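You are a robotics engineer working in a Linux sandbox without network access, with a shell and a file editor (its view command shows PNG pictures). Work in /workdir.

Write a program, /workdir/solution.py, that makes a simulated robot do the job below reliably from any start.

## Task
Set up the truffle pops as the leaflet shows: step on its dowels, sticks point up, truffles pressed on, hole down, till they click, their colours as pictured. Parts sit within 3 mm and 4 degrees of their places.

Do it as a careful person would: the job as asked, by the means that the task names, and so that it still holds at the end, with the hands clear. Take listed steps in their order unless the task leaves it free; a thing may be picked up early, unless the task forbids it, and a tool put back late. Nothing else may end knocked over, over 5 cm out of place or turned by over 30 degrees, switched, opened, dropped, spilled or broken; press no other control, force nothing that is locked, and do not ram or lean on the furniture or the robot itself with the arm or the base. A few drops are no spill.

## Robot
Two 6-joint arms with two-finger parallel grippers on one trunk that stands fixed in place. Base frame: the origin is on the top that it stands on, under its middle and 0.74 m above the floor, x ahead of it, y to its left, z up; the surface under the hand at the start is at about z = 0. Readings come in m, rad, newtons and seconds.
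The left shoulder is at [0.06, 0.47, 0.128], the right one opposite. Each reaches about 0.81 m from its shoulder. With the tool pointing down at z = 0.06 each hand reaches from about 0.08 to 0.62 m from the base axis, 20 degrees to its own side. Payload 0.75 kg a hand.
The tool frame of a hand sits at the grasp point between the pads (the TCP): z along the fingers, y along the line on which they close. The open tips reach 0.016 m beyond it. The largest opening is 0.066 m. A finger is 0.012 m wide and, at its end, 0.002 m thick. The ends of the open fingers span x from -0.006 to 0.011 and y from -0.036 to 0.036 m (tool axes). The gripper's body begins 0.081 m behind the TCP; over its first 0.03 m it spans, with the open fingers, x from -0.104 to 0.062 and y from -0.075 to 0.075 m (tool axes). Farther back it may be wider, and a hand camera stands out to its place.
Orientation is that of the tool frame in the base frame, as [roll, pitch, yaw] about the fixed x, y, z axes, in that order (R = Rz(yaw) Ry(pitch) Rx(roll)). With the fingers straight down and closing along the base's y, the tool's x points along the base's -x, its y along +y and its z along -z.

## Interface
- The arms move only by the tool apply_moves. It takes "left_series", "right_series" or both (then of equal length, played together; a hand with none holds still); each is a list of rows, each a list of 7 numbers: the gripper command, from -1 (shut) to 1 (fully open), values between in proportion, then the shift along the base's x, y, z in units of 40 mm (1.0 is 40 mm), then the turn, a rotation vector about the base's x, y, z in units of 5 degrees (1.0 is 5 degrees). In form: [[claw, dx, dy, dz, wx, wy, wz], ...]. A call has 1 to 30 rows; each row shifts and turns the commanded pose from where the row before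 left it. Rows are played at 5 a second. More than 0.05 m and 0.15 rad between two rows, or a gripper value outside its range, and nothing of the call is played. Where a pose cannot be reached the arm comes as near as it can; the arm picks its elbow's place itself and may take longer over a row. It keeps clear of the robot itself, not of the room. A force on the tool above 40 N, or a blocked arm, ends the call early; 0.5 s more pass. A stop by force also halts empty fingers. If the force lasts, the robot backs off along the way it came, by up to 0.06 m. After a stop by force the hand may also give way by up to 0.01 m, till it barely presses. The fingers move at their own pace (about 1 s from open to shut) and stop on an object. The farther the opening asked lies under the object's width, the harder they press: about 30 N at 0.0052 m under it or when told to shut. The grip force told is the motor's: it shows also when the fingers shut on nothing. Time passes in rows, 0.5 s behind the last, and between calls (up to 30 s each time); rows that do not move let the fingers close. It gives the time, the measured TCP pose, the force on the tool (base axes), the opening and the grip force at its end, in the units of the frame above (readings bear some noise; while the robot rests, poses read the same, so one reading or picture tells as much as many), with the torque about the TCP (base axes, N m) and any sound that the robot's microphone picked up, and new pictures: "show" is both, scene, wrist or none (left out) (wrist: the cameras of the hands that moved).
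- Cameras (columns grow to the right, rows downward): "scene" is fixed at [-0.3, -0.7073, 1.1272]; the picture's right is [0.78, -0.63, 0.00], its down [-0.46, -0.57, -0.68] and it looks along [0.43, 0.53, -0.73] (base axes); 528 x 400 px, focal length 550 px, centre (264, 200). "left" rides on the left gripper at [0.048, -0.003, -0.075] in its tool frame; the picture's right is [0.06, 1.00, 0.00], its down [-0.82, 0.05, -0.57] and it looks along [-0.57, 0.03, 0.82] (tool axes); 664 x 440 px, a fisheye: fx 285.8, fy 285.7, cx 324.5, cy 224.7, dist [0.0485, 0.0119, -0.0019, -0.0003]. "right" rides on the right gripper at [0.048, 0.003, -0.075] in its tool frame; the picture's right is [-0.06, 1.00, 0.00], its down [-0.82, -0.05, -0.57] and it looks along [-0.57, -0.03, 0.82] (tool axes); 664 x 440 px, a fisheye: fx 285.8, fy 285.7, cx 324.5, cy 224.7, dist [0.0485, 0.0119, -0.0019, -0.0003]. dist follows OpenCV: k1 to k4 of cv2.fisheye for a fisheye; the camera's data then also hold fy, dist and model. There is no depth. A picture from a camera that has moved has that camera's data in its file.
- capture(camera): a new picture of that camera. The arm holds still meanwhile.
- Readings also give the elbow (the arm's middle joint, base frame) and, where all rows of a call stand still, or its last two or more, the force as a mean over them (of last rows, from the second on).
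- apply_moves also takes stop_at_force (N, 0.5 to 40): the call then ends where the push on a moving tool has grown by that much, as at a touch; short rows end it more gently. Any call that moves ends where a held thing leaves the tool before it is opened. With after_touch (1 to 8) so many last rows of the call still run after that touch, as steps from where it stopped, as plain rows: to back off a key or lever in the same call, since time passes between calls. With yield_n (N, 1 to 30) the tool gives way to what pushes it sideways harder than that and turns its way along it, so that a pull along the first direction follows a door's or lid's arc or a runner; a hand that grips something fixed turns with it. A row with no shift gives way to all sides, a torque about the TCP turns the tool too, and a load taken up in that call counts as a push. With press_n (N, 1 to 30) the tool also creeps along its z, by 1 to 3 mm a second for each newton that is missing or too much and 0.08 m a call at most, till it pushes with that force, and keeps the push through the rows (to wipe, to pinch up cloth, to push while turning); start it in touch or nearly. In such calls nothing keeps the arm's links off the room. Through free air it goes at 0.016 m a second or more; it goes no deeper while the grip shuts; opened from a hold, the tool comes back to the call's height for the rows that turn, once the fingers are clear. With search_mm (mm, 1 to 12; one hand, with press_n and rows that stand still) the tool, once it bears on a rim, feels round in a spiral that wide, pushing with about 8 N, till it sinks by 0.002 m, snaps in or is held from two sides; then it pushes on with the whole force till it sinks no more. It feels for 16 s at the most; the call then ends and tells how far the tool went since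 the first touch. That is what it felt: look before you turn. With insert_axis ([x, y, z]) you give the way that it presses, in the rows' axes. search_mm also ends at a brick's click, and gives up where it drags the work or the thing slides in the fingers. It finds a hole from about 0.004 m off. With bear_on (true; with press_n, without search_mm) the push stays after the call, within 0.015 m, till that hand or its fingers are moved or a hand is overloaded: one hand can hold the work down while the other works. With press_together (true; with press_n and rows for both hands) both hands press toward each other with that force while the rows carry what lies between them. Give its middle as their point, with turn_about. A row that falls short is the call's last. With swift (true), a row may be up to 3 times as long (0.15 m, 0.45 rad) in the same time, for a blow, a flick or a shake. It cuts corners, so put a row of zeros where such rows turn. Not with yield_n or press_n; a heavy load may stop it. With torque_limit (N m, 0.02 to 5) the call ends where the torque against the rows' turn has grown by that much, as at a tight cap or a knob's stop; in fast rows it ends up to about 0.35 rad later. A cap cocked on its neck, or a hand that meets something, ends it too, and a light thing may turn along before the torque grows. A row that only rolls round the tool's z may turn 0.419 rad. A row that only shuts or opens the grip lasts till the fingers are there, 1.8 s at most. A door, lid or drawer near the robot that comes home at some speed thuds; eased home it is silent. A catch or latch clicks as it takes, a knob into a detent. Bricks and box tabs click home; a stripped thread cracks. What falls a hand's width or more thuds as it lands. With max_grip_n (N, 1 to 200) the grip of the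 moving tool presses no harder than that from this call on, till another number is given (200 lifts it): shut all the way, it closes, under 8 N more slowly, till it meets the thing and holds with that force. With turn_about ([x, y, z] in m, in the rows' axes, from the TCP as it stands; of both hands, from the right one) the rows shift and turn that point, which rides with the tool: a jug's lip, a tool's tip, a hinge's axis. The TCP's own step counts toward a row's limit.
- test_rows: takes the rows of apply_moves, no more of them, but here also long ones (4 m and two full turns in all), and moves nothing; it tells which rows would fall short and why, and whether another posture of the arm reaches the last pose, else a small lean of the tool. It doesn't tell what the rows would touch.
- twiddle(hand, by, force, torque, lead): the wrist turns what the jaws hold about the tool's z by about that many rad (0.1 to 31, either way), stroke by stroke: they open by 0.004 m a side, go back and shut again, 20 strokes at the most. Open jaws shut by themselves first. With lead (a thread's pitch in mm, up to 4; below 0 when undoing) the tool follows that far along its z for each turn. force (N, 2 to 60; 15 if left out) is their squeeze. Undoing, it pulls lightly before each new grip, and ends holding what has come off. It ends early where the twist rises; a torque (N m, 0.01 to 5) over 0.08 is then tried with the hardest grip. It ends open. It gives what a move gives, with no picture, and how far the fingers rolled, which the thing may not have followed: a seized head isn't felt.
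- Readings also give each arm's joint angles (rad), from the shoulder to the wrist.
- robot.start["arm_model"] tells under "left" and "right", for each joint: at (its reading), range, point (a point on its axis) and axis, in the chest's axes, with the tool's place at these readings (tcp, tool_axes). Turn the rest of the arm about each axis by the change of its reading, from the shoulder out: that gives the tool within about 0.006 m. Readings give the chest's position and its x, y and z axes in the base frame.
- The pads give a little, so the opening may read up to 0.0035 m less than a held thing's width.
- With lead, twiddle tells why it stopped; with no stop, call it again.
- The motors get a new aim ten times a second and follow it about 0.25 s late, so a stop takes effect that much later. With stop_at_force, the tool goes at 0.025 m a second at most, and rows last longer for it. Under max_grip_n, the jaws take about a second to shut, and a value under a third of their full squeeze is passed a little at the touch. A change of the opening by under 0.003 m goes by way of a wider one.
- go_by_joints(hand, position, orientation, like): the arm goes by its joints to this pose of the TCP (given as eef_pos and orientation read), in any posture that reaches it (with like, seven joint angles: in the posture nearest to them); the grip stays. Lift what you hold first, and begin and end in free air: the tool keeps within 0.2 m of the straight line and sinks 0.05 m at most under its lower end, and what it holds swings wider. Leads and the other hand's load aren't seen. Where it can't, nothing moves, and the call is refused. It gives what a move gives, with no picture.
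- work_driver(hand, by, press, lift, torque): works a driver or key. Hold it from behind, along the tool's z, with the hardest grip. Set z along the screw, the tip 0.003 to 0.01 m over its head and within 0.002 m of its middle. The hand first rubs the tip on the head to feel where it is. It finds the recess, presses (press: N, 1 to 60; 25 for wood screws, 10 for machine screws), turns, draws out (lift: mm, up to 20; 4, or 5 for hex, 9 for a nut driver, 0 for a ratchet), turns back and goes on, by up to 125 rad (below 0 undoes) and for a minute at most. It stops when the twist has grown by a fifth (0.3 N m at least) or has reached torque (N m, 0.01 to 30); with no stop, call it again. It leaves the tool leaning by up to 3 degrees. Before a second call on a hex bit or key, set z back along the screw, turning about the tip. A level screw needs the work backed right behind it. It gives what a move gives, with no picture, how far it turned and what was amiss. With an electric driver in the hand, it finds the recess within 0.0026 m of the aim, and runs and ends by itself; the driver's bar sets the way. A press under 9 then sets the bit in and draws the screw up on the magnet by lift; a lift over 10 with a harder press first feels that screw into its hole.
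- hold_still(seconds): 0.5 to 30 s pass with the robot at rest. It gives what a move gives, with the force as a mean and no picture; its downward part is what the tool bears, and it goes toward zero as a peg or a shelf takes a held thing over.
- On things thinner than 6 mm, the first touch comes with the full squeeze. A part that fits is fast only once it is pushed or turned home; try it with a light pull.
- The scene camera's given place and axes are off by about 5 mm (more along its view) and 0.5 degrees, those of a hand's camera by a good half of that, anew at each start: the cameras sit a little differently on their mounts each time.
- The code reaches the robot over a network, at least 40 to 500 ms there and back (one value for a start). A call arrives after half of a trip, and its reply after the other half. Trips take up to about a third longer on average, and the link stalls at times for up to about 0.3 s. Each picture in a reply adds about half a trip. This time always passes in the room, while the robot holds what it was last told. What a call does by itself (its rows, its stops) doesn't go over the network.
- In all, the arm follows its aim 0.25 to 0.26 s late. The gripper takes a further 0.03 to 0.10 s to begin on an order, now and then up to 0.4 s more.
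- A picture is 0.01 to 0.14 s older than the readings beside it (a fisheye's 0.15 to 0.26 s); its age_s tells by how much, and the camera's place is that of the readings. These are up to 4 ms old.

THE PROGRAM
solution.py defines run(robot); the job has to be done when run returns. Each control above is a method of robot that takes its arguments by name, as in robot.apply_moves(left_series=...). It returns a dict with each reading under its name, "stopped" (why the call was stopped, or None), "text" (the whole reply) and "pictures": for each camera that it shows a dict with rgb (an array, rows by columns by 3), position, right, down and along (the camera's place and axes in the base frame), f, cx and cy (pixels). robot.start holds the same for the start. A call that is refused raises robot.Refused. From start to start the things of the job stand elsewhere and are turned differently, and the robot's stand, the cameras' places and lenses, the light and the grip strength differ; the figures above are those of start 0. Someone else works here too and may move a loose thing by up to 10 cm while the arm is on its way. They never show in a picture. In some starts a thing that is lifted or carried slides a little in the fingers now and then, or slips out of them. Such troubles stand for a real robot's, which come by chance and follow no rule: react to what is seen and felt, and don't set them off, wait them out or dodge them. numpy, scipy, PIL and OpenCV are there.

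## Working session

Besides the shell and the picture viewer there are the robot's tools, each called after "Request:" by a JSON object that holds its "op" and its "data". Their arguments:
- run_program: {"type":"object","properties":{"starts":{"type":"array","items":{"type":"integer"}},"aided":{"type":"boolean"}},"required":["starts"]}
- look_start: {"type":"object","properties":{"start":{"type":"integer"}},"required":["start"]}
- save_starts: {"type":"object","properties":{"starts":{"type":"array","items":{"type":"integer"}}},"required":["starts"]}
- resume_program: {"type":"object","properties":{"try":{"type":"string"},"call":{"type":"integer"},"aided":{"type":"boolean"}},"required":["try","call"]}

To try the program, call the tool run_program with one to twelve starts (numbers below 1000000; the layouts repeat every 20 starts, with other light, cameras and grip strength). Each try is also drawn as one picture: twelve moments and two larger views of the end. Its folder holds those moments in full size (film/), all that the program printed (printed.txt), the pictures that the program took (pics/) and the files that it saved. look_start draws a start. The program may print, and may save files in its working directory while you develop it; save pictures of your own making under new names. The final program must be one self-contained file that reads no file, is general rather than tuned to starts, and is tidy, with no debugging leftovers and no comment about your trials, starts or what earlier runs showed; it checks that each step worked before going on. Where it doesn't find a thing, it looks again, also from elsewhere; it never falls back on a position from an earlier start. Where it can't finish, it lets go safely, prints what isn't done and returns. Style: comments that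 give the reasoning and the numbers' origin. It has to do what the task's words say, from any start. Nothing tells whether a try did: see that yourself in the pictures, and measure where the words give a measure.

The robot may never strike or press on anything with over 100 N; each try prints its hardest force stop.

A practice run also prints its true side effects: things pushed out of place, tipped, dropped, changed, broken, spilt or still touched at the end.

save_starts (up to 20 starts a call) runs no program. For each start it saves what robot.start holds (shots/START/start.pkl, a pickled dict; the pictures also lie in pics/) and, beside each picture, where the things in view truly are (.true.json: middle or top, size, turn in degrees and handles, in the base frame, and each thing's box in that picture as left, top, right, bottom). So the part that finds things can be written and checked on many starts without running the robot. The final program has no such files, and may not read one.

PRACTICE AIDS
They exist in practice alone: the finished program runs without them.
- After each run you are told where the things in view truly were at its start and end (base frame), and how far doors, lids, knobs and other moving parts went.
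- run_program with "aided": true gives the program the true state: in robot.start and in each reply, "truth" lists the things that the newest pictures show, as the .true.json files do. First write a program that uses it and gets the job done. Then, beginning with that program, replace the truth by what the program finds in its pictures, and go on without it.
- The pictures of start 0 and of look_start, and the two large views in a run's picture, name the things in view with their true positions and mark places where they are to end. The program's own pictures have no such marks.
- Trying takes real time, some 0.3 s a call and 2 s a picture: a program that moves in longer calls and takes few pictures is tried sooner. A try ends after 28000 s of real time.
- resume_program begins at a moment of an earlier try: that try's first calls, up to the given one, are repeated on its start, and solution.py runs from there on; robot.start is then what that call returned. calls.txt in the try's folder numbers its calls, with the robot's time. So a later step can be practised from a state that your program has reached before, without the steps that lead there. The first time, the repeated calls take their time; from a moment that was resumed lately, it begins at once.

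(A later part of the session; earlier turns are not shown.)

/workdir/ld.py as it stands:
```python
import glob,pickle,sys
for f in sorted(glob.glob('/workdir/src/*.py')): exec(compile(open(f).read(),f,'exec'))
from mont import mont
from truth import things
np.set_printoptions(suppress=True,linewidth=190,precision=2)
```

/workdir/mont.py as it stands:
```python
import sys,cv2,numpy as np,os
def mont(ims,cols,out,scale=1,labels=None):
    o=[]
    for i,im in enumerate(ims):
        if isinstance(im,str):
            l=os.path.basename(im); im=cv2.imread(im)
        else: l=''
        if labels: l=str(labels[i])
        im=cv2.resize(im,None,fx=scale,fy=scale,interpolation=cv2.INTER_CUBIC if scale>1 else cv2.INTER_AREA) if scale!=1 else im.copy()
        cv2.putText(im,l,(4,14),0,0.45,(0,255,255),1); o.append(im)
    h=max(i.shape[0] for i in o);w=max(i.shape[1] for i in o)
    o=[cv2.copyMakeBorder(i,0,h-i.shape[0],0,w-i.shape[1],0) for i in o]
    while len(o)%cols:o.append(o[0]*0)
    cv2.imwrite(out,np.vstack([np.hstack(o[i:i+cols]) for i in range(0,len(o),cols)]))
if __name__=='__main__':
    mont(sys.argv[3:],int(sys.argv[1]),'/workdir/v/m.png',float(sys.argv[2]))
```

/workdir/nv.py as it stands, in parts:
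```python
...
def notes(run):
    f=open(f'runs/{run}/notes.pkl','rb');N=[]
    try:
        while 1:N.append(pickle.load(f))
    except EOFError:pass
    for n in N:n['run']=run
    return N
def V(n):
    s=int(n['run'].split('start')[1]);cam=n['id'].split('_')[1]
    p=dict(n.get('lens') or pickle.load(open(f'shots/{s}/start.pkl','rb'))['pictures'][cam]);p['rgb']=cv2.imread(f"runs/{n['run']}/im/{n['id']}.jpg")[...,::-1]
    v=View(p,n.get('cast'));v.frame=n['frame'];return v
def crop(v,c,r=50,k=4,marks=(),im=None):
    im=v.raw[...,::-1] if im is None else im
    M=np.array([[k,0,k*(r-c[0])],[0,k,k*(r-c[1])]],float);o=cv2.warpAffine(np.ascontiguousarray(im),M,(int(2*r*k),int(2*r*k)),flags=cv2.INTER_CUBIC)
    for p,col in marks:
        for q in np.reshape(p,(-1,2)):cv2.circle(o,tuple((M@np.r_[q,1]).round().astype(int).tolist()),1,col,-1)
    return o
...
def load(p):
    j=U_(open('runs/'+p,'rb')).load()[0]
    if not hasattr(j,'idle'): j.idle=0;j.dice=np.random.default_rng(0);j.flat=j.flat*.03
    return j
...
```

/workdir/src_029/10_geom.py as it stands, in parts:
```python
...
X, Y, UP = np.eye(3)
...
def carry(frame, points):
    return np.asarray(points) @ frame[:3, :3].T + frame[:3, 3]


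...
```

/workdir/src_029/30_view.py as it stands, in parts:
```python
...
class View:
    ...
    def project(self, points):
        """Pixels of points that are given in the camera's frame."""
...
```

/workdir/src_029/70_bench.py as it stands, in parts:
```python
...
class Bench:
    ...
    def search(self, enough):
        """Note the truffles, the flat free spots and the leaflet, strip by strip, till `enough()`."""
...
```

Request:
{"op": "run_program", "data": {"starts": [243,136,137,247,223,267,281,248,225,200,239,145]}}

```text
start 243: the program ran to its end; ended at 1429 s after 531 calls; force stops 0; side effects: none; picture: runs/034_start243/film.png
truly, at the start (base frame, m): pop stand middle [0.175, 0.106, 0.034], turned -135.0 degrees; upper step middle [0.417, 0.197, 0.029], turned 94.0 degrees; pop stick middle [0.304, 0.413, 0.07], turned -91.0 degrees; pop stick middle [0.304, 0.371, 0.07], turned -91.0 degrees; pop stick middle [0.303, 0.329, 0.07], turned -91.0 degrees; pop stick middle [0.303, 0.287, 0.07], turned -91.0 degrees; pop stick middle [0.354, 0.412, 0.07], turned -91.0 degrees; pop stick middle [0.354, 0.37, 0.07], turned -91.0 degrees; pop stick middle [0.353, 0.328, 0.07], turned -91.0 degrees; pop stick middle [0.353, 0.286, 0.07], turned -91.0 degrees; raspberry truffle middle [0.239, -0.163, 0.029], turned -47.0 degrees; cocoa truffle middle [0.432, -0.217, 0.029], turned 52.0 degrees; almond truffle middle [0.29, -0.346, 0.015], turned -175.0 degrees; raspberry truffle middle [0.407, -0.309, 0.029], turned -153.0 degrees; almond truffle middle [0.213, -0.268, 0.029], turned 20.0 degrees; raspberry truffle middle [0.293, -0.071, 0.033], turned 51.0 degrees
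truly, at the end (base frame, m): pop stand middle [0.175, 0.105, 0.034], turned -135.0 degrees; upper step middle [0.196, 0.085, 0.055], turned 45.0 degrees; pop stick middle [0.255, 0.142, 0.102], turned -134.0 degrees; pop stick middle [0.216, 0.103, 0.102], turned -74.0 degrees; pop stick middle [0.1, 0.068, 0.072], turned -159.0 degrees; pop stick middle [0.138, 0.107, 0.072], turned -149.0 degrees; pop stick middle [0.178, 0.064, 0.102], turned -86.0 degrees; pop stick middle [0.141, 0.028, 0.102], turned -90.0 degrees; raspberry truffle middle [0.208, 0.183, 0.121], turned 8.0 degrees; cocoa truffle middle [0.173, 0.149, 0.121], turned 142.0 degrees; almond truffle middle [0.14, 0.107, 0.121], turned 108.0 degrees; raspberry truffle middle [0.102, 0.068, 0.121], turned -104.0 degrees; almond truffle middle [0.143, 0.027, 0.151], turned 20.0 degrees; raspberry truffle middle [0.218, 0.101, 0.151], turned 96.0 degrees; cocoa truffle middle [0.179, 0.062, 0.151], turned -116.0 degrees; almond truffle middle [0.257, 0.142, 0.151], turned 69.0 degrees
Setback: the truffle doesn't go down its stick.
The truffle pops are set up.

start 136: the program ran to its end; ended at 1202 s after 485 calls; force stops 0; side effects: none; picture: runs/034_start136/film.png
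truly, at the start (base frame, m): pop stand middle [0.272, 0.116, 0.034], turned -47.0 degrees; upper step middle [0.424, 0.092, 0.029], turned -91.0 degrees; pop stick middle [0.348, 0.396, 0.07], turned -91.0 degrees; pop stick middle [0.347, 0.354, 0.07], turned -91.0 degrees; pop stick middle [0.347, 0.312, 0.07], turned -91.0 degrees; pop stick middle [0.346, 0.27, 0.07], turned -91.0 degrees; pop stick middle [0.398, 0.395, 0.07], turned -91.0 degrees; pop stick middle [0.397, 0.353, 0.07], turned -91.0 degrees; pop stick middle [0.397, 0.311, 0.07], turned -91.0 degrees; raspberry truffle middle [0.286, -0.051, 0.029], turned 104.0 degrees; cocoa truffle middle [0.26, -0.226, 0.029], turned 60.0 degrees; almond truffle middle [0.491, -0.252, 0.029], turned -73.0 degrees; raspberry truffle middle [0.242, -0.107, 0.029], turned 79.0 degrees; almond truffle middle [0.332, -0.188, 0.033], turned 133.0 degrees; raspberry truffle middle [0.266, -0.308, 0.029], turned -179.0 degrees; cocoa truffle middle [0.367, -0.39, 0.015], turned 49.0 degrees
truly, at the end (base frame, m): pop stand middle [0.272, 0.116, 0.034], turned -47.0 degrees; upper step middle [0.293, 0.136, 0.055], turned -47.0 degrees; pop stick middle [0.24, 0.195, 0.102], turned -121.0 degrees; pop stick middle [0.305, 0.038, 0.072], turned -91.0 degrees; pop stick middle [0.268, 0.078, 0.072], turned -122.0 degrees; pop stick middle [0.197, 0.157, 0.072], turned -138.0 degrees; pop stick middle [0.232, 0.118, 0.072], turned -82.0 degrees; pop stick middle [0.349, 0.075, 0.102], turned -77.0 degrees; raspberry truffle middle [0.272, 0.153, 0.151], turned 74.0 degrees; cocoa truffle middle [0.308, 0.113, 0.151], turned 104.0 degrees; almond truffle middle [0.351, 0.073, 0.151], turned 1.0 degrees; raspberry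 truffle middle [0.198, 0.158, 0.121], turned 151.0 degrees; almond truffle middle [0.242, 0.195, 0.151], turned -139.0 degrees; raspberry truffle middle [0.305, 0.04, 0.121], turned 180.0 degrees; cocoa truffle middle [0.231, 0.12, 0.121], turned 166.0 degrees; almond truffle middle [0.267, 0.08, 0.121], turned 90.0 degrees
The truffle pops are set up.

start 137: the program ran to its end; ended at 2519 s after 931 calls; force stops 0; side effects: none; picture: runs/034_start137/film.png
truly, at the start (base frame, m): pop stand middle [0.216, 0.113, 0.034], turned -68.0 degrees; upper step middle [0.479, 0.195, 0.029], turned 93.0 degrees; pop stick middle [0.359, 0.363, 0.07], turned -90.0 degrees; pop stick middle [0.359, 0.321, 0.07], turned -90.0 degrees; pop stick middle [0.359, 0.279, 0.07], turned -90.0 degrees; pop stick middle [0.359, 0.237, 0.07], turned -90.0 degrees; pop stick middle [0.409, 0.363, 0.07], turned -90.0 degrees; pop stick middle [0.409, 0.321, 0.07], turned -90.0 degrees; pop stick middle [0.409, 0.279, 0.07], turned -90.0 degrees; pop stick middle [0.409, 0.237, 0.07], turned -90.0 degrees; raspberry truffle middle [0.344, -0.178, 0.033], turned -107.0 degrees; cocoa truffle middle [0.243, -0.056, 0.029], turned -26.0 degrees; almond truffle middle [0.449, -0.487, 0.016], turned 53.0 degrees; raspberry truffle middle [0.422, -0.032, 0.029], turned -107.0 degrees; almond truffle middle [0.483, -0.132, 0.029], turned -74.0 degrees; raspberry truffle middle [0.393, -0.248, 0.033], turned 178.0 degrees
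truly, at the end (base frame, m): pop stand middle [0.216, 0.113, 0.034], turned -68.0 degrees; upper step middle [0.243, 0.124, 0.055], turned 112.0 degrees; pop stick middle [0.161, 0.178, 0.072], turned -159.0 degrees; pop stick middle [0.178, 0.128, 0.072], turned -98.0 degrees; pop stick middle [0.198, 0.078, 0.072], turned -83.0 degrees; pop stick middle [0.219, 0.027, 0.072], turned -69.0 degrees; pop stick middle [0.215, 0.199, 0.102], turned -143.0 degrees; pop stick middle [0.235, 0.149, 0.102], turned -70.0 degrees; pop stick middle [0.255, 0.1, 0.102], turned -81.0 degrees; pop stick middle [0.275, 0.05, 0.102], turned -82.0 degrees; raspberry truffle middle [0.163, 0.179, 0.121], turned 19.0 degrees; cocoa truffle middle [0.176, 0.128, 0.121], turned -49.0 degrees; almond truffle middle [0.197, 0.08, 0.121], turned -45.0 degrees; raspberry truffle middle [0.237, 0.15, 0.151], turned -118.0 degrees; almond truffle middle [0.217, 0.198, 0.151], turned -8.0 degrees; raspberry truffle middle [0.393, -0.248, 0.033], turned 178.0 degrees
Setback: no hand can take the raspberry truffle.
Setback: no hand can take the raspberry truffle.
Setback: no hand can take the raspberry truffle.
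Setback: no hand can take the raspberry truffle.
Setback: no hand can take the raspberry truffle.
Setback: no hand can take the raspberry truffle.
Setback: no hand can take the raspberry truffle.
Setback: no hand can take the raspberry truffle.
Setback: no hand can take the raspberry truffle.
Setback: no hand can take the raspberry truffle.
Setback: no hand can take the raspberry truffle.
Setback: no hand can take the raspberry truffle.
Setback: no hand can take the raspberry truffle.
Setback: no hand can take the raspberry truffle.
Setback: no hand can take the raspberry truffle.
Setback: no hand can take the raspberry truffle.
Setback: no hand can take the raspberry truffle.
Setback: no hand can take the raspberry truffle.
Setback: no hand can take the raspberry truffle.
Setback: no hand can take the raspberry truffle.
Not done: place 8 has no truffle; the pops aren't checked.

start 247: the program ran to its end; ended at 1156 s after 461 calls; force stops 0; side effects: none; picture: runs/034_start247/film.png
truly, at the start (base frame, m): pop stand middle [0.188, -0.163, 0.034], turned 86.0 degrees; upper step middle [0.389, -0.04, 0.029], turned -90.0 degrees; pop stick middle [0.309, 0.263, 0.07], turned -90.0 degrees; pop stick middle [0.309, 0.221, 0.07], turned -90.0 degrees; pop stick middle [0.309, 0.179, 0.07], turned -90.0 degrees; pop stick middle [0.309, 0.137, 0.07], turned -90.0 degrees; pop stick middle [0.359, 0.263, 0.07], turned -90.0 degrees; pop stick middle [0.359, 0.221, 0.07], turned -90.0 degrees; pop stick middle [0.359, 0.179, 0.07], turned -90.0 degrees; pop stick middle [0.359, 0.137, 0.07], turned -90.0 degrees; raspberry truffle middle [0.302, -0.09, 0.029], turned -69.0 degrees; cocoa truffle middle [0.381, -0.354, 0.033],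 turned 13.0 degrees; almond truffle middle [0.318, -0.143, 0.029], turned -89.0 degrees; raspberry truffle middle [0.459, -0.089, 0.029], turned -127.0 degrees; almond truffle middle [0.445, -0.309, 0.029], turned 18.0 degrees; raspberry truffle middle [0.428, -0.413, 0.029], turned -145.0 degrees
truly, at the end (base frame, m): pop stand middle [0.188, -0.163, 0.034], turned 86.0 degrees; upper step middle [0.159, -0.161, 0.055], turned -94.0 degrees; pop stick middle [0.155, -0.243, 0.102], turned 27.0 degrees; pop stick middle [0.161, -0.136, 0.102], turned -95.0 degrees; pop stick middle [0.165, -0.078, 0.102], turned -125.0 degrees; pop stick middle [0.157, -0.19, 0.102], turned -169.0 degrees; pop stick middle [0.212, -0.247, 0.072], turned -20.0 degrees; pop stick middle [0.213, -0.191, 0.072], turned -125.0 degrees; pop stick middle [0.218, -0.137, 0.072], turned -154.0 degrees; pop stick middle [0.221, -0.084, 0.072], turned -124.0 degrees; raspberry truffle middle [0.157, -0.192, 0.151], turned -29.0 degrees; cocoa truffle middle [0.161, -0.138, 0.151], turned 83.0 degrees; almond truffle middle [0.166, -0.076, 0.151], turned -95.0 degrees; raspberry truffle middle [0.219, -0.083, 0.121], turned 3.0 degrees; almond truffle middle [0.156, -0.245, 0.151], turned -92.0 degrees; raspberry truffle middle [0.213, -0.249, 0.121], turned -14.0 degrees
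The truffle pops are set up.

start 223: the program ran to its end; ended at 1301 s after 531 calls; force stops 0; side effects: none; picture: runs/034_start223/film.png
truly, at the start (base frame, m): pop stand middle [0.175, 0.106, 0.034], turned -135.0 degrees; upper step middle [0.417, 0.197, 0.029], turned 94.0 degrees; pop stick middle [0.304, 0.413, 0.07], turned -91.0 degrees; pop stick middle [0.304, 0.371, 0.07], turned -91.0 degrees; pop stick middle [0.303, 0.329, 0.07], turned -91.0 degrees; pop stick middle [0.303, 0.287, 0.07], turned -91.0 degrees; pop stick middle [0.354, 0.412, 0.07], turned -91.0 degrees; pop stick middle [0.354, 0.37, 0.07], turned -91.0 degrees; pop stick middle [0.353, 0.328, 0.07], turned -91.0 degrees; pop stick middle [0.353, 0.286, 0.07], turned -91.0 degrees; raspberry truffle middle [0.239, -0.163, 0.029], turned -47.0 degrees; cocoa truffle middle [0.432, -0.217, 0.029], turned 52.0 degrees; almond truffle middle [0.29, -0.346, 0.015], turned -175.0 degrees; raspberry truffle middle [0.407, -0.309, 0.029], turned -153.0 degrees; almond truffle middle [0.213, -0.268, 0.029], turned 20.0 degrees; raspberry truffle middle [0.293, -0.071, 0.033], turned 51.0 degrees
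truly, at the end (base frame, m): pop stand middle [0.175, 0.106, 0.034], turned -135.0 degrees; upper step middle [0.196, 0.085, 0.055], turned 45.0 degrees; pop stick middle [0.217, 0.104, 0.102], turned -74.0 degrees; pop stick middle [0.099, 0.068, 0.072], turned -163.0 degrees; pop stick middle [0.134, 0.107, 0.072], turned -152.0 degrees; pop stick middle [0.179, 0.066, 0.102], turned -91.0 degrees; pop stick middle [0.14, 0.027, 0.102], turned -39.0 degrees; raspberry truffle middle [0.216, 0.183, 0.121], turned 7.0 degrees; cocoa truffle middle [0.178, 0.145, 0.121], turned 154.0 degrees; almond truffle middle [0.132, 0.108, 0.121], turned 148.0 degrees; raspberry truffle middle [0.1, 0.068, 0.121], turned -109.0 degrees; almond truffle middle [0.141, 0.026, 0.151], turned 22.0 degrees; raspberry truffle middle [0.219, 0.104, 0.151], turned 96.0 degrees; cocoa truffle middle [0.181, 0.066, 0.151], turned -149.0 degrees; almond truffle middle [0.257, 0.141, 0.151], turned 68.0 degrees; stick holder middle [0.318, 0.353, 0.028], turned -91.0 degrees
Setback: the raspberry truffle isn't where it was.
The truffle pops are set up.

start 267: the program ran to its end; ended at 1986 s after 737 calls; force stops 0; side effects: none; picture: runs/034_start267/film.png
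truly, at the start (base frame, m): pop stand middle [0.188, -0.163, 0.034], turned 86.0 degrees; upper step middle [0.389, -0.04, 0.029], turned -90.0 degrees; pop stick middle [0.309, 0.263, 0.07], turned -90.0 degrees; pop stick middle [0.309, 0.221, 0.07], turned -90.0 degrees; pop stick middle [0.309, 0.179, 0.07], turned -90.0 degrees; pop stick middle [0.309, 0.137, 0.07], turned -90.0 degrees; pop stick middle [0.359, 0.263, 0.07], turned -90.0 degrees; pop stick middle [0.359, 0.221, 0.07], turned -90.0 degrees; pop stick middle [0.359, 0.179, 0.07], turned -90.0 degrees; pop stick middle [0.359, 0.137, 0.07], turned -90.0 degrees; raspberry truffle middle [0.302, -0.09, 0.029], turned -69.0 degrees; cocoa truffle middle [0.381, -0.354, 0.033], turned 13.0 degrees; almond truffle middle [0.318, -0.143, 0.029], turned -89.0 degrees; raspberry truffle middle [0.459, -0.089, 0.029], turned -127.0 degrees; almond truffle middle [0.445, -0.309, 0.029], turned 18.0 degrees; raspberry truffle middle [0.428, -0.413, 0.029], turned -145.0 degrees
truly, at the end (base frame, m): pop stand middle [0.188, -0.163, 0.034], turned 86.0 degrees; upper step middle [0.159, -0.161, 0.055], turned -94.0 degrees; pop stick middle [0.155, -0.243, 0.102], turned 26.0 degrees; pop stick middle [0.163, -0.134, 0.102], turned -94.0 degrees; pop stick middle [0.164, -0.079, 0.102], turned -122.0 degrees; pop stick middle [0.158, -0.186, 0.102], turned -156.0 degrees; pop stick middle [0.214, -0.19, 0.072], turned -122.0 degrees; pop stick middle [0.218, -0.137, 0.072], turned -168.0 degrees; pop stick middle [0.221, -0.083, 0.072], turned -124.0 degrees; pop stick middle [0.211, -0.245, 0.072], turned -16.0 degrees; raspberry truffle middle [0.158, -0.184, 0.151], turned -30.0 degrees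; cocoa truffle middle [0.165, -0.134, 0.151], turned 83.0 degrees; almond truffle middle [0.163, -0.077, 0.151], turned -94.0 degrees; raspberry truffle middle [0.22, -0.081, 0.121], turned 19.0 degrees; almond truffle middle [0.156, -0.245, 0.151], turned -79.0 degrees; raspberry truffle middle [0.21, -0.209, 0.056], turned 51.0 degrees
Setback: the truffle doesn't go down its stick.
Setback: the truffle isn't to be seen in the fingers.
The truffle has slipped out of the right hand.
Setback: the truffle isn't on the stick at place 5.
Setback: no hand can take the raspberry truffle.
Setback: no hand can take the raspberry truffle.
Setback: no hand can take the raspberry truffle.
Setback: no hand can take the raspberry truffle.
Setback: the raspberry truffle isn't where it was.
Setback: the raspberry truffle isn't where it was.
Setback: no hand can take the raspberry truffle.
Setback: no hand can take the raspberry truffle.
Setback: the raspberry truffle isn't where it was.
Setback: no hand can take the raspberry truffle.
Setback: no hand can take the raspberry truffle.
Setback: no hand can take the raspberry truffle.
Setback: no hand can take the raspberry truffle.
Setback: no hand can take the raspberry truffle.
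Setback: no hand can take the raspberry truffle.
Setback: the raspberry truffle isn't where it was.
Setback: the raspberry truffle isn't where it was.
Setback: no hand can take the raspberry truffle.
Not done: place 5 has no truffle; the pops aren't checked.

start 281: the program ran to its end; ended at 1870 s after 761 calls; force stops 0; side effects: none; picture: runs/034_start281/film.png
truly, at the start (base frame, m): pop stand middle [0.199, -0.004, 0.034], turned -64.0 degrees; upper step middle [0.434, 0.063, 0.029], turned -99.0 degrees; pop stick middle [0.302, 0.302, 0.07], turned -91.0 degrees; pop stick middle [0.302, 0.26, 0.07], turned -91.0 degrees; pop stick middle [0.301, 0.218, 0.07], turned -91.0 degrees; pop stick middle [0.301, 0.176, 0.07], turned -91.0 degrees; pop stick middle [0.352, 0.301, 0.07], turned -91.0 degrees; pop stick middle [0.352, 0.259, 0.07], turned -91.0 degrees; pop stick middle [0.351, 0.217, 0.07], turned -91.0 degrees; pop stick middle [0.351, 0.175, 0.07], turned -91.0 degrees; raspberry truffle middle [0.229, -0.343, 0.029], turned -91.0 degrees; cocoa truffle middle [0.225, -0.232, 0.029], turned -146.0 degrees; almond truffle middle [0.244, -0.483, 0.016], turned -33.0 degrees; raspberry truffle middle [0.42, -0.323, 0.029], turned 4.0 degrees; almond truffle middle [0.162, -0.207, 0.029], turned -166.0 degrees; raspberry truffle middle [0.318, -0.289, 0.033], turned -78.0 degrees
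truly, at the end (base frame, m): pop stand middle [0.199, -0.004, 0.034], turned -64.0 degrees; upper step middle [0.225, 0.009, 0.055], turned -64.0 degrees; pop stick middle [0.259, -0.063, 0.102], turned -111.0 degrees; pop stick middle [0.238, -0.015, 0.102], turned -95.0 degrees; pop stick middle [0.213, 0.035, 0.102], turned -109.0 degrees; pop stick middle [0.192, 0.083, 0.102], turned -114.0 degrees; pop stick middle [0.209, -0.088, 0.072], turned -82.0 degrees; pop stick middle [0.186, -0.04, 0.072], turned -108.0 degrees; pop stick middle [0.162, 0.006, 0.072], turned -140.0 degrees; pop stick middle [0.139, 0.057, 0.072], turned -125.0 degrees; raspberry truffle middle [0.211, -0.087, 0.121], turned 175.0 degrees; cocoa truffle middle [0.163, 0.004, 0.121], turned -90.0 degrees; almond truffle middle [0.258, -0.061, 0.151], turned 55.0 degrees; raspberry truffle middle [0.141, 0.058, 0.121], turned 56.0 degrees; almond truffle middle [0.193, 0.085, 0.151], turned -112.0 degrees; raspberry truffle middle [0.212, 0.037, 0.151], turned -21.0 degrees
The truffle pops are set up.

start 248: the program ran to its end; ended at 1208 s after 465 calls; force stops 0; side effects: none; picture: runs/034_start248/film.png
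truly, at the start (base frame, m): pop stand middle [0.182, 0.135, 0.034], turned 107.0 degrees; upper step middle [0.389, 0.01, 0.029], turned -90.0 degrees; pop stick middle [0.309, 0.313, 0.07], turned -90.0 degrees; pop stick middle [0.309, 0.271, 0.07], turned -90.0 degrees; pop stick middle [0.309, 0.229, 0.07], turned -90.0 degrees; pop stick middle [0.309, 0.187, 0.07], turned -90.0 degrees; pop stick middle [0.359, 0.313, 0.07], turned -90.0 degrees; pop stick middle [0.359, 0.271, 0.07], turned -90.0 degrees; pop stick middle [0.359, 0.229, 0.07], turned -90.0 degrees; pop stick middle [0.359, 0.187, 0.07], turned -90.0 degrees; raspberry truffle middle [0.425, -0.223, 0.029], turned 41.0 degrees; cocoa truffle middle [0.322, -0.118, 0.03], turned 36.0 degrees; almond truffle middle [0.182, -0.117, 0.029], turned -83.0 degrees; raspberry truffle middle [0.332, 0.104, 0.029], turned 128.0 degrees; almond truffle middle [0.341, -0.438, 0.015], turned 110.0 degrees; raspberry truffle middle [0.239, -0.075, 0.029], turned 119.0 degrees
truly, at the end (base frame, m): pop stand middle [0.182, 0.135, 0.034], turned 107.0 degrees; upper step middle [0.154, 0.127, 0.055], turned -73.0 degrees; pop stick middle [0.215, 0.118, 0.072], turned -139.0 degrees; pop stick middle [0.144, 0.153, 0.102], turned -109.0 degrees; pop stick middle [0.128, 0.205, 0.102], turned 132.0 degrees; pop stick middle [0.235, 0.065, 0.072], turned -115.0 degrees; pop stick middle [0.2, 0.169, 0.072], turned -107.0 degrees; pop stick middle [0.16, 0.1, 0.102], turned -95.0 degrees; pop stick middle [0.175, 0.049, 0.102], turned -84.0 degrees; raspberry truffle middle [0.237, 0.064, 0.122], turned -48.0 degrees; cocoa truffle middle [0.141, 0.153, 0.151], turned -103.0 degrees; almond truffle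 middle [0.126, 0.205, 0.151], turned 6.0 degrees; raspberry truffle middle [0.158, 0.098, 0.151], turned 110.0 degrees; almond truffle middle [0.197, 0.17, 0.121], turned -53.0 degrees; raspberry truffle middle [0.181, 0.222, 0.121], turned 18.0 degrees; cocoa truffle middle [0.213, 0.118, 0.121], turned -138.0 degrees
The truffle pops are set up.

start 225: the program ran to its end; ended at 1192 s after 479 calls; force stops 0; side effects: none; picture: runs/034_start225/film.png
truly, at the start (base frame, m): pop stand middle [0.227, -0.013, 0.033], turned 154.0 degrees; upper step middle [0.424, 0.001, 0.029], turned -92.0 degrees; pop stick middle [0.352, 0.306, 0.07], turned -92.0 degrees; pop stick middle [0.351, 0.264, 0.07], turned -92.0 degrees; pop stick middle [0.35, 0.222, 0.07], turned -92.0 degrees; pop stick middle [0.349, 0.18, 0.07], turned -92.0 degrees; pop stick middle [0.402, 0.305, 0.07], turned -92.0 degrees; pop stick middle [0.401, 0.263, 0.07], turned -92.0 degrees; pop stick middle [0.4, 0.221, 0.07], turned -92.0 degrees; pop stick middle [0.399, 0.179, 0.07], turned -92.0 degrees; raspberry truffle middle [0.474, -0.163, 0.029], turned 39.0 degrees; cocoa truffle middle [0.495, -0.317, 0.029], turned 113.0 degrees; almond truffle middle [0.284, -0.191, 0.03], turned 161.0 degrees; raspberry truffle middle [0.399, -0.475, 0.016], turned 75.0 degrees; almond truffle middle [0.217, -0.142, 0.029], turned -149.0 degrees; raspberry truffle middle [0.354, -0.261, 0.033], turned 142.0 degrees
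truly, at the end (base frame, m): pop stand middle [0.227, -0.013, 0.033], turned 154.0 degrees; upper step middle [0.214, -0.039, 0.054], turned -26.0 degrees; pop stick middle [0.284, -0.074, 0.102], turned -145.0 degrees; pop stick middle [0.236, -0.05, 0.101], turned -115.0 degrees; pop stick middle [0.187, -0.027, 0.1], turned -103.0 degrees; pop stick middle [0.139, -0.003, 0.099], turned -131.0 degrees; pop stick middle [0.311, -0.023, 0.072], turned -117.0 degrees; pop stick middle [0.263, 0.003, 0.072], turned -101.0 degrees; pop stick middle [0.213, 0.025, 0.071], turned -101.0 degrees; raspberry truffle middle [0.233, -0.049, 0.151], turned 133.0 degrees; cocoa truffle middle [0.261, 0.004, 0.121], turned 146.0 degrees; almond truffle middle [0.282, -0.073, 0.151], turned 166.0 degrees; raspberry truffle middle [0.309, -0.024, 0.122], turned -102.0 degrees; almond truffle middle [0.136, -0.002, 0.149], turned -160.0 degrees; raspberry truffle middle [0.162, 0.051, 0.119], turned 175.0 degrees; cocoa truffle middle [0.184, -0.026, 0.15], turned 20.0 degrees
The truffle pops are set up.

start 200: the program ran to its end; ended at 1228 s after 484 calls; force stops 0; side effects: none; picture: runs/034_start200/film.png
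truly, at the start (base frame, m): pop stand middle [0.2, 0.093, 0.034], turned -141.0 degrees; upper step middle [0.461, 0.28, 0.029], turned 89.0 degrees; pop stick middle [0.309, 0.363, 0.07], turned -90.0 degrees; pop stick middle [0.309, 0.321, 0.07], turned -90.0 degrees; pop stick middle [0.309, 0.279, 0.07], turned -90.0 degrees; pop stick middle [0.309, 0.237, 0.07], turned -90.0 degrees; pop stick middle [0.359, 0.363, 0.07], turned -90.0 degrees; pop stick middle [0.359, 0.321, 0.07], turned -90.0 degrees; pop stick middle [0.359, 0.279, 0.07], turned -90.0 degrees; pop stick middle [0.359, 0.237, 0.07], turned -90.0 degrees; raspberry truffle middle [0.365, -0.386, 0.015], turned -128.0 degrees; cocoa truffle middle [0.254, -0.232, 0.03], turned -154.0 degrees; almond truffle middle [0.401, -0.022, 0.029], turned 13.0 degrees; raspberry truffle middle [0.395, 0.052, 0.029], turned -178.0 degrees; almond truffle middle [0.445, -0.147, 0.029], turned -86.0 degrees; raspberry truffle middle [0.381, -0.154, 0.033], turned 136.0 degrees
truly, at the end (base frame, m): pop stand middle [0.2, 0.093, 0.034], turned -141.0 degrees; upper step middle [0.218, 0.07, 0.055], turned 39.0 degrees; pop stick middle [0.163, 0.098, 0.072], turned -157.0 degrees; pop stick middle [0.239, 0.086, 0.102], turned -86.0 degrees; pop stick middle [0.118, 0.064, 0.072], turned -141.0 degrees; pop stick middle [0.199, 0.052, 0.102], turned -79.0 degrees; pop stick middle [0.157, 0.019, 0.102], turned -99.0 degrees; raspberry truffle middle [0.117, 0.064, 0.121], turned -169.0 degrees; cocoa truffle middle [0.2, 0.051, 0.151], turned -84.0 degrees; almond truffle middle [0.285, 0.119, 0.151], turned 7.0 degrees; raspberry truffle middle [0.239, 0.084, 0.151], turned 113.0 degrees;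 almond truffle middle [0.159, 0.018, 0.151], turned -80.0 degrees; raspberry truffle middle [0.248, 0.164, 0.121], turned -171.0 degrees; cocoa truffle middle [0.207, 0.132, 0.121], turned -153.0 degrees; almond truffle middle [0.165, 0.098, 0.121], turned 105.0 degrees; stick holder middle [0.328, 0.305, 0.028], turned -90.0 degrees
The truffle pops are set up.

start 239: the program ran to its end; ended at 1002 s after 403 calls; force stops 0; side effects: none; picture: runs/034_start239/film.png
truly, at the start (base frame, m): pop stand middle [0.212, -0.045, 0.034], turned -122.0 degrees; upper step middle [0.437, -0.042, 0.029], turned -90.0 degrees; pop stick middle [0.355, 0.261, 0.07], turned -90.0 degrees; pop stick middle [0.356, 0.219, 0.07], turned -90.0 degrees; pop stick middle [0.356, 0.177, 0.07], turned -90.0 degrees; pop stick middle [0.356, 0.135, 0.07], turned -90.0 degrees; pop stick middle [0.405, 0.261, 0.07], turned -90.0 degrees; pop stick middle [0.406, 0.219, 0.07], turned -90.0 degrees; pop stick middle [0.406, 0.177, 0.07], turned -90.0 degrees; pop stick middle [0.406, 0.135, 0.07], turned -90.0 degrees; raspberry truffle middle [0.281, -0.355, 0.029], turned -170.0 degrees; cocoa truffle middle [0.28, -0.231, 0.029], turned -127.0 degrees; almond truffle middle [0.498, -0.134, 0.029], turned 119.0 degrees; raspberry truffle middle [0.36, -0.417, 0.033], turned -89.0 degrees; almond truffle middle [0.292, -0.417, 0.029], turned -106.0 degrees; raspberry truffle middle [0.479, -0.315, 0.029], turned 106.0 degrees
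truly, at the end (base frame, m): pop stand middle [0.212, -0.045, 0.034], turned -122.0 degrees; upper step middle [0.236, -0.06, 0.055], turned -122.0 degrees; pop stick middle [0.193, -0.129, 0.102], turned -91.0 degrees; pop stick middle [0.222, -0.082, 0.102], turned -119.0 degrees; pop stick middle [0.25, -0.036, 0.102], turned -121.0 degrees; pop stick middle [0.28, 0.009, 0.102], turned -110.0 degrees; pop stick middle [0.143, -0.098, 0.072], turned -136.0 degrees; pop stick middle [0.174, -0.051, 0.072], turned -120.0 degrees; pop stick middle [0.203, -0.007, 0.072], turned -90.0 degrees; pop stick middle [0.231, 0.038, 0.072], turned -92.0 degrees; raspberry truffle middle [0.232, 0.037, 0.121], turned 114.0 degrees; cocoa truffle middle [0.205, -0.007, 0.121], turned -158.0 degrees; almond truffle middle [0.282, 0.008, 0.151], turned 159.0 degrees; raspberry truffle middle [0.141, -0.098, 0.121], turned -17.0 degrees; almond truffle middle [0.176, -0.05, 0.121], turned -107.0 degrees; raspberry truffle middle [0.249, -0.035, 0.151], turned -179.0 degrees
The truffle pops are set up.

start 145: the program ran to its end; ended at 1354 s after 568 calls; force stops 0; side effects: none; picture: runs/034_start145/film.png
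truly, at the start (base frame, m): pop stand middle [0.227, -0.013, 0.033], turned 154.0 degrees; upper step middle [0.424, 0.001, 0.029], turned -92.0 degrees; pop stick middle [0.352, 0.306, 0.07], turned -92.0 degrees; pop stick middle [0.351, 0.264, 0.07], turned -92.0 degrees; pop stick middle [0.35, 0.222, 0.07], turned -92.0 degrees; pop stick middle [0.349, 0.18, 0.07], turned -92.0 degrees; pop stick middle [0.402, 0.305, 0.07], turned -92.0 degrees; pop stick middle [0.401, 0.263, 0.07], turned -92.0 degrees; pop stick middle [0.4, 0.221, 0.07], turned -92.0 degrees; pop stick middle [0.399, 0.179, 0.07], turned -92.0 degrees; raspberry truffle middle [0.474, -0.163, 0.029], turned 39.0 degrees; cocoa truffle middle [0.495, -0.317, 0.029], turned 113.0 degrees; almond truffle middle [0.284, -0.191, 0.03], turned 161.0 degrees; raspberry truffle middle [0.399, -0.475, 0.016], turned 75.0 degrees; almond truffle middle [0.217, -0.142, 0.029], turned -149.0 degrees; raspberry truffle middle [0.354, -0.261, 0.033], turned 142.0 degrees
truly, at the end (base frame, m): pop stand middle [0.227, -0.014, 0.033], turned 154.0 degrees; upper step middle [0.214, -0.04, 0.054], turned -26.0 degrees; pop stick middle [0.286, -0.077, 0.102], turned -135.0 degrees; pop stick middle [0.236, -0.051, 0.101], turned -113.0 degrees; pop stick middle [0.188, -0.027, 0.1], turned -123.0 degrees; pop stick middle [0.139, -0.003, 0.099], turned -127.0 degrees; pop stick middle [0.311, -0.023, 0.072], turned -116.0 degrees; pop stick middle [0.262, 0.0, 0.072], turned -85.0 degrees; pop stick middle [0.213, 0.024, 0.071], turned -101.0 degrees; raspberry truffle middle [0.233, -0.05, 0.151], turned 135.0 degrees; cocoa truffle middle [0.259, 0.0, 0.121], turned 70.0 degrees; almond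 truffle middle [0.284, -0.079, 0.151], turned 163.0 degrees; raspberry truffle middle [0.309, -0.024, 0.122], turned -104.0 degrees; almond truffle middle [0.136, -0.002, 0.149], turned 156.0 degrees; raspberry truffle middle [0.162, 0.05, 0.119], turned 174.0 degrees; cocoa truffle middle [0.185, -0.025, 0.15], turned 19.0 degrees
Setback: the holder isn't where it was.
Setback: the holder isn't where it was.
Setback: the holder isn't where it was.
The truffle pops are set up.
```

```bash
cd /workdir; grep -n "SETBACK" runs/034_start267/log.txt | head -4 | cut -c1-120; n=$(grep -n "SETBACK" runs/034_start267/log.txt | head -1 | cut -d: -f1); sed -n "$((n-32)),$((n+22))p" runs/034_start267/log.txt | cut -c1-150; cat > t1.py <<'E'
from nv import *
import glob,re
c=sorted(glob.glob('runs/034_start137/ck/*.pkl'),key=lambda f:int(re.search(r'(\d+).pkl',f).group(1)))
for f in (c[-40],c[-3]):
    j=load(f[5:]);print(f,[((t.middle*1000).round(),t.flavour,t.misses) for t in j.truffles])
E
python3 t1.py
```

```text
495:[379 974] SETBACK the truffle doesn't go down its stick 
585:[467 1201] SETBACK the truffle isn't to be seen in the fingers 
596:[476 1225] SETBACK the truffle isn't on the stick at place 5 
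604:[486 1249] SETBACK no hand can take the raspberry truffle 
[351 896]      settle [-0.9  1.1 -0.5]
[352 898]       fit r stand e481 h1 s0.7 [-0.2  0.4  0.2] [ 0.1  0.  -0.1]
[352 898]      settle [0.7 0.1 0.8]
[353 901]       fit r stand e468 h0 s0.9 [ 0.1 -0.3  0.1] [-0.3  0.3  0.1]
[353 901]    over [-0.5 -0.3  7.1] [-0.2 -0.3  0.1] [0.4 1.3 2.4] None
[354 903]    >> heard: snap
[354 903]       fit r stand e469 h0 s0.5 [0.4 0.2 0.2] [ 0.1  0.  -0. ]
[354 903]    over [2.  0.4 1.6] [-0.3 -0.9 89.9] [ 2.8  5.5 11.2] None
[357 908]       fit r stand e494 h2 s3.1 [-1.1  3.  -0.2] [2.3 0.2 0.4]
[357 908]    POP 7 None
[360 917]      ball [ 227.3 -429.2   29.2] 0.192 1.0 dark 0.81 tilt 0 None
[360 917]    merit 16.5
[360 917] TRUFFLE right almond -> 6 lean 20
[363 927]      ball [ 228.  -428.2   30.7] 0.139 1.0 dark 0.8 tilt 0 None
[364 929]      ball [ 228.1 -428.2   30.4] 0.099 1.0 dark 0.91 tilt 0 None
[365 931]      ball [ 228.3 -427.9   30.3] 0.092 1.0 dark 0.92 tilt 0 None
[366 933]    grip truffle tries 1 miss [ 0.5  0.5 -0.2] opening 0.0302
[366 933]      ball [ 227.3 -427.4   30.5] 0.092 0.83 dark 1.02 tilt 0 None
[372 954]    hole left 0 0.79 0.40930766 None
[372 954]    hole off [ 1.  -0.4 -0.4] tilt 48
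[374 963]       fit r stand e403 h2 s1.2 [ 0.5  0.2 -1. ] [-0.1 -0.  -0. ]
[374 963]    point 6 [ 1.6  4.1 -0.1] 0.44 0.37 None
[376 967]       fit r stand e442 h1 s1.0 [-0.2 -0.5 -0.4] [-0.3  0.   0.2]
[376 967]      settle [-0.5  0.1  0.7]
[377 970]       fit r stand e420 h1 s1.0 [ 0.3 -0.2  0.3] [-0.3  0.   0.1]
[377 970]      settle [ 1.4 -0.6 -0.1]
[378 972]       fit r stand e420 h1 s0.9 [-0.2 -0.  -0.1] [-0.2  0.1  0.1]
[378 972]      settle [ 0.  -0.3 -0.1]
[379 974]       fit r stand e468 h1 s2.1 [-0.8 -0.4  0.6] [-0.9  0.2 -0.4]
[379 974]       skin 0.68
[379 974]    load moved [ 1. -0.  2.] [ 0.9 31.5  3.8]
[379 974]    over [ 1.5 -3.1 11.4] [ 1.1 30.4  4.3] [1.  0.6 5. ] None
[379 974] SETBACK the truffle doesn't go down its stick 
[385 992]       fit l stand e400 h2 s0.3 [0.7 1.3 0.2] [-0.  -0.1  1.3]
[385 992]       fit l stand e401 h2 s1.6 [-19.3   1.3   0.2] [-0.  -0.1  1.3]
[385 992]       fit l stand e400 h2 s1.7 [20.7  1.3  0.2] [-0.1 -0.1  1.3]
[385 992]       fit l stand e401 h2 s3.6 [-44.3   1.3   0.2] [-0.  -0.1  1.3]
[385 992]       fit l stand e399 h2 s3.8 [45.7  1.3  0.2] [-0.1 -0.1  1.3]
[385 992]       fit l stand e400 h2 s0.3 [0.7 1.3 0.2] [-0.  -0.1  1.3]
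[385 992]    merit 90.8
[385 992] LAY [ 390. -140.   29.] tilt 6
[387 1004]       skin 0.65
[387 1004]    load moved [0.7 0.  0.6] [1.9 4.4 0.4]
[394 1014]    laid [ 391.8 -137.9   29.7] [-0.9 -0.8  8.2] None
[397 1018]    lies None
[399 1024]      ball [ 392.1 -137.7   30.6] 0.184 1.0 dark 0.79 tilt 0 None
[399 1024]    merit 22.1
[399 1024] TRUFFLE right almond -> 6 lean 20
[401 1029]      ball [ 391.5 -138.    29.9] 0.138 1.0 dark 0.83 tilt 0 None
[402 1032]      ball [ 391.4 -138.1   30. ] 0.103 1.0 dark 1.01 tilt 0 None
[403 1033]      ball [ 391.5 -137.9   30. ] 0.092 1.0 dark 1.03 tilt 0 None
[404 1035]    grip truffle tries 1 miss [ 0.4  0.9 -0.2] opening 0.0302
[404 1035]      ball [ 391.7 -139.    30.3] 0.091 0.92 dark 1.14 tilt 0 None
[409 1048]    load moved [-1.   0.1  0.7] [ 0.  0. -0.]
[409 1048]    hole left 0 0.83 0.33869937 None
runs/034_start137/ck/480.pkl [(array([ 397., -256.,   27.]), 'raspberry', 0), (array([ 395., -249.,   27.]), 'cocoa', 0)]
runs/034_start137/ck/898.pkl [(array([ 393., -249.,   35.]), 'raspberry', 19), (array([ 396., -247.,   27.]), 'cocoa', 0)]
```

```bash
cd /workdir && sed -n "556,586p" runs/034_start267/log.txt | cut -c1-150; python3 mont.py 3 0.7 $(ls runs/034_start267/im/046[2-7]*.jpg)
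```

```text
[443 1139]       skin 0.55
[443 1139]    load moved [ 0.1  0.1 -0.2] [-0.8  4.1  2.6]
[443 1139]    over [4.2 3.5 3.6] [-4.   2.9 47.5] [ 2.1  1.3 11. ] None
[446 1144]       fit r stand e504 h2 s1.1 [ 0.5 -1.1  0.5] [-0.4  0.1  0.2]
[446 1144]    POP 5 None
[448 1152]      ball [ 424.7 -416.    29.4] 0.182 1.0 dark 1.0 tilt 0 None
[448 1152]    merit 19.5
[448 1152] TRUFFLE right raspberry -> 4 lean 20
[450 1156]      ball [ 423.8 -416.    30.7] 0.138 1.0 dark 0.98 tilt 0 None
[451 1158]      ball [ 423.5 -415.7   31.1] 0.101 1.0 dark 1.0 tilt 0 None
[452 1160]      ball [ 422.8 -416.3   31. ] 0.093 1.0 dark 1.0 tilt 0 None
[453 1162]    grip truffle tries 1 miss [-1.2 -0.2 -0.2] opening 0.0295
[453 1162]      ball [ 424.1 -415.8   31.4] 0.093 0.79 dark 1.03 tilt 0 None
[458 1178]    load moved [-0.9  0.2  0.9] [ 0.  0. -0.]
[458 1178]    hole left 0 0.71 0.35573283 None
[458 1178]    hole off [-0.3 -2.4  0.1] tilt 52
[460 1187]       fit r stand e446 h1 s0.9 [ 0.3 -0.1  0.1] [-0.1 -0.3  0.1]
[460 1187]    point 4 [ 3.2  3.5 -0.1] 0.48 0.38 None
[462 1192]       fit r stand e517 h0 s1.7 [-0.8 -0.  -1.4] [ 0.1  0.3 -0.1]
[462 1192]      settle [-1.4 -0.   1.5]
[463 1194]       fit r stand e517 h0 s1.1 [ 0.4  0.4 -0.2] [ 0.1  0.  -0. ]
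[463 1194]      settle [-0.1 -0.4  1.6]
[464 1196]       fit r stand e490 h0 s0.8 [-0.4  0.4 -0.2] [0.  0.3 0.1]
[464 1196]       skin 0.23
[464 1196]    load moved [ 4.1 -0.3  2.8] [-0.  0. -0.]
[464 1196]    over [ 3.8 -0.9 12.1] [-0.5 -0.5 -0.1] [ 2.2 -0.7  5.8] None
[465 1199]       fit r stand e456 h0 s1.2 [-1.1  1.1 -0.7] [-0.2  0.4  0.1]
[465 1199]    load moved [1.3 0.1 0.5] [ 0.  0. -0.]
[465 1199]    over [ 6.1  6.  -3.7] [ 0.5 -0.5 44.7] [-0.8  1.1  1.4] None
[467 1201] SETBACK the truffle isn't to be seen in the fingers 
[474 1216]       fit r stand e363 h0 s0.4 [ 0.8  2.5 -0. ] [0.1 0.2 1.2]
```

View /workdir/v/m.png

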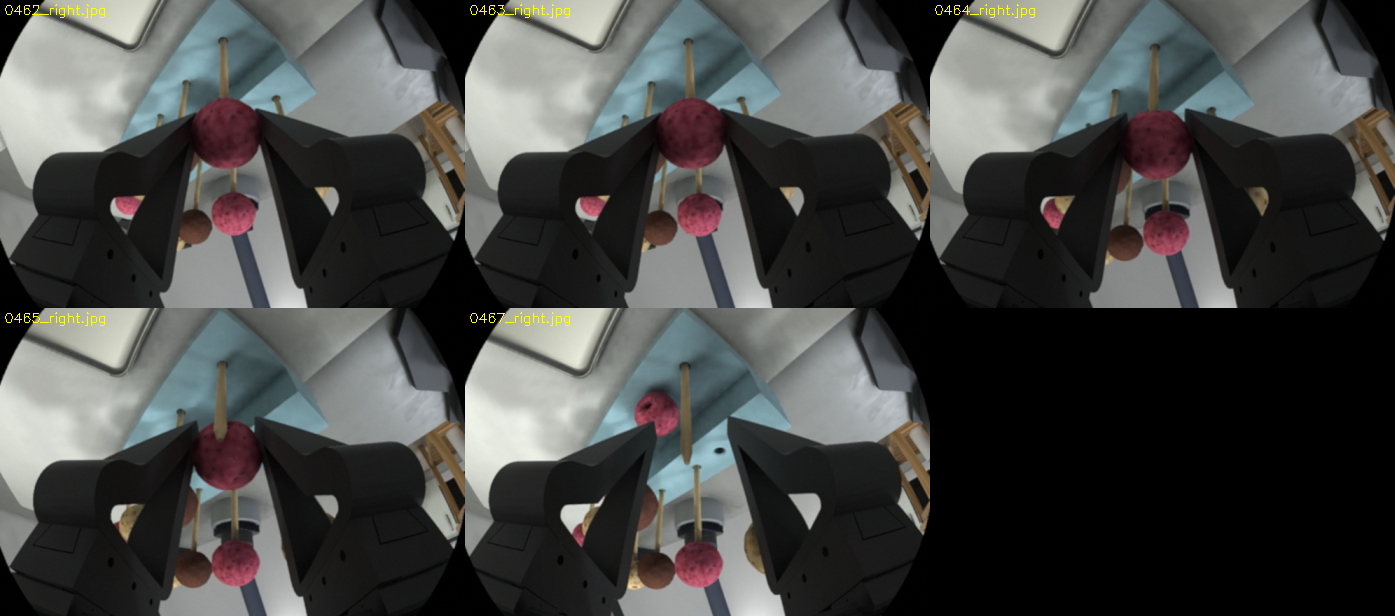

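```bash
cd /workdir && grep " point " runs/034_start267/log.txt | cut -c1-70; cat > t1.py <<'E'
from nv import *
from mont import mont
N=[n for n in notes('034_start267') if n['tag']=='point'][8:]
I=[];L=[]
for n in N[-6:]:
    v=V(n);p=v.project(carry(n['T'],UP*.1));p0=v.project(carry(n['T0'],UP*.1))
    I.append(crop(v,p-[0,15],45,5,[(p,(0,0,255)),(p0,(0,255,0)),(v.project(carry(n['T'],UP*.018)),(0,0,255))]));L.append(n['id'])
mont(I,3,'v/m.png',1,L)
E
python3 t1.py
```

```text
[57 157]    point 2 [ 0.6  0.  -0. ] 0.59 0.61 None
[79 210]    point 0 [ 0.  -0.6 -0. ] 0.5 0.35 None
[100 260]    point 2 [ 0.6 -0.3 -0. ] 0.6 0.54 None
[119 307]    point 1 [-0.  -0.3 -0. ] 0.45 0.28 None
[138 349]    point 3 [ 0.3  1.  -0. ] 0.57 0.43 None
[156 392]    point 4 [ 0.   0.3 -0. ] 0.46 0.41 None
[174 437]    point 6 [-1.  0. -0.] 0.57 0.48 None
[191 475]    point 5 [ 0.3  0.6 -0. ] 0.46 0.48 None
[207 512]    point 6 [ 1.   0.6 -0. ] 0.56 0.27 None
[222 545]    point 7 [-1. -0. -0.] 0.55 0.45 None
[254 642]    point 3 [-0.   0.3 -0. ] 0.42 0.34 None
[277 701]    point 2 [ 1.  -0.3 -0. ] 0.45 0.39 None
[302 764]    point 1 [ 0.3 -0.3 -0. ] 0.43 0.38 None
[325 828]    point 0 [ 0.3 -0.6 -0. ] 0.5 0.33 None
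[348 889]    point 7 [ 1.   0.3 -0. ] 0.44 0.3 None
[374 963]    point 6 [ 1.6  4.1 -0.1] 0.44 0.37 None
[411 1058]    point 6 [ 1.3  1.9 -0. ] 0.44 0.35 None
[438 1128]    point 5 [ 2.5  1.9 -0.1] 0.47 0.41 None
[460 1187]    point 4 [ 3.2  3.5 -0.1] 0.48 0.38 None
```

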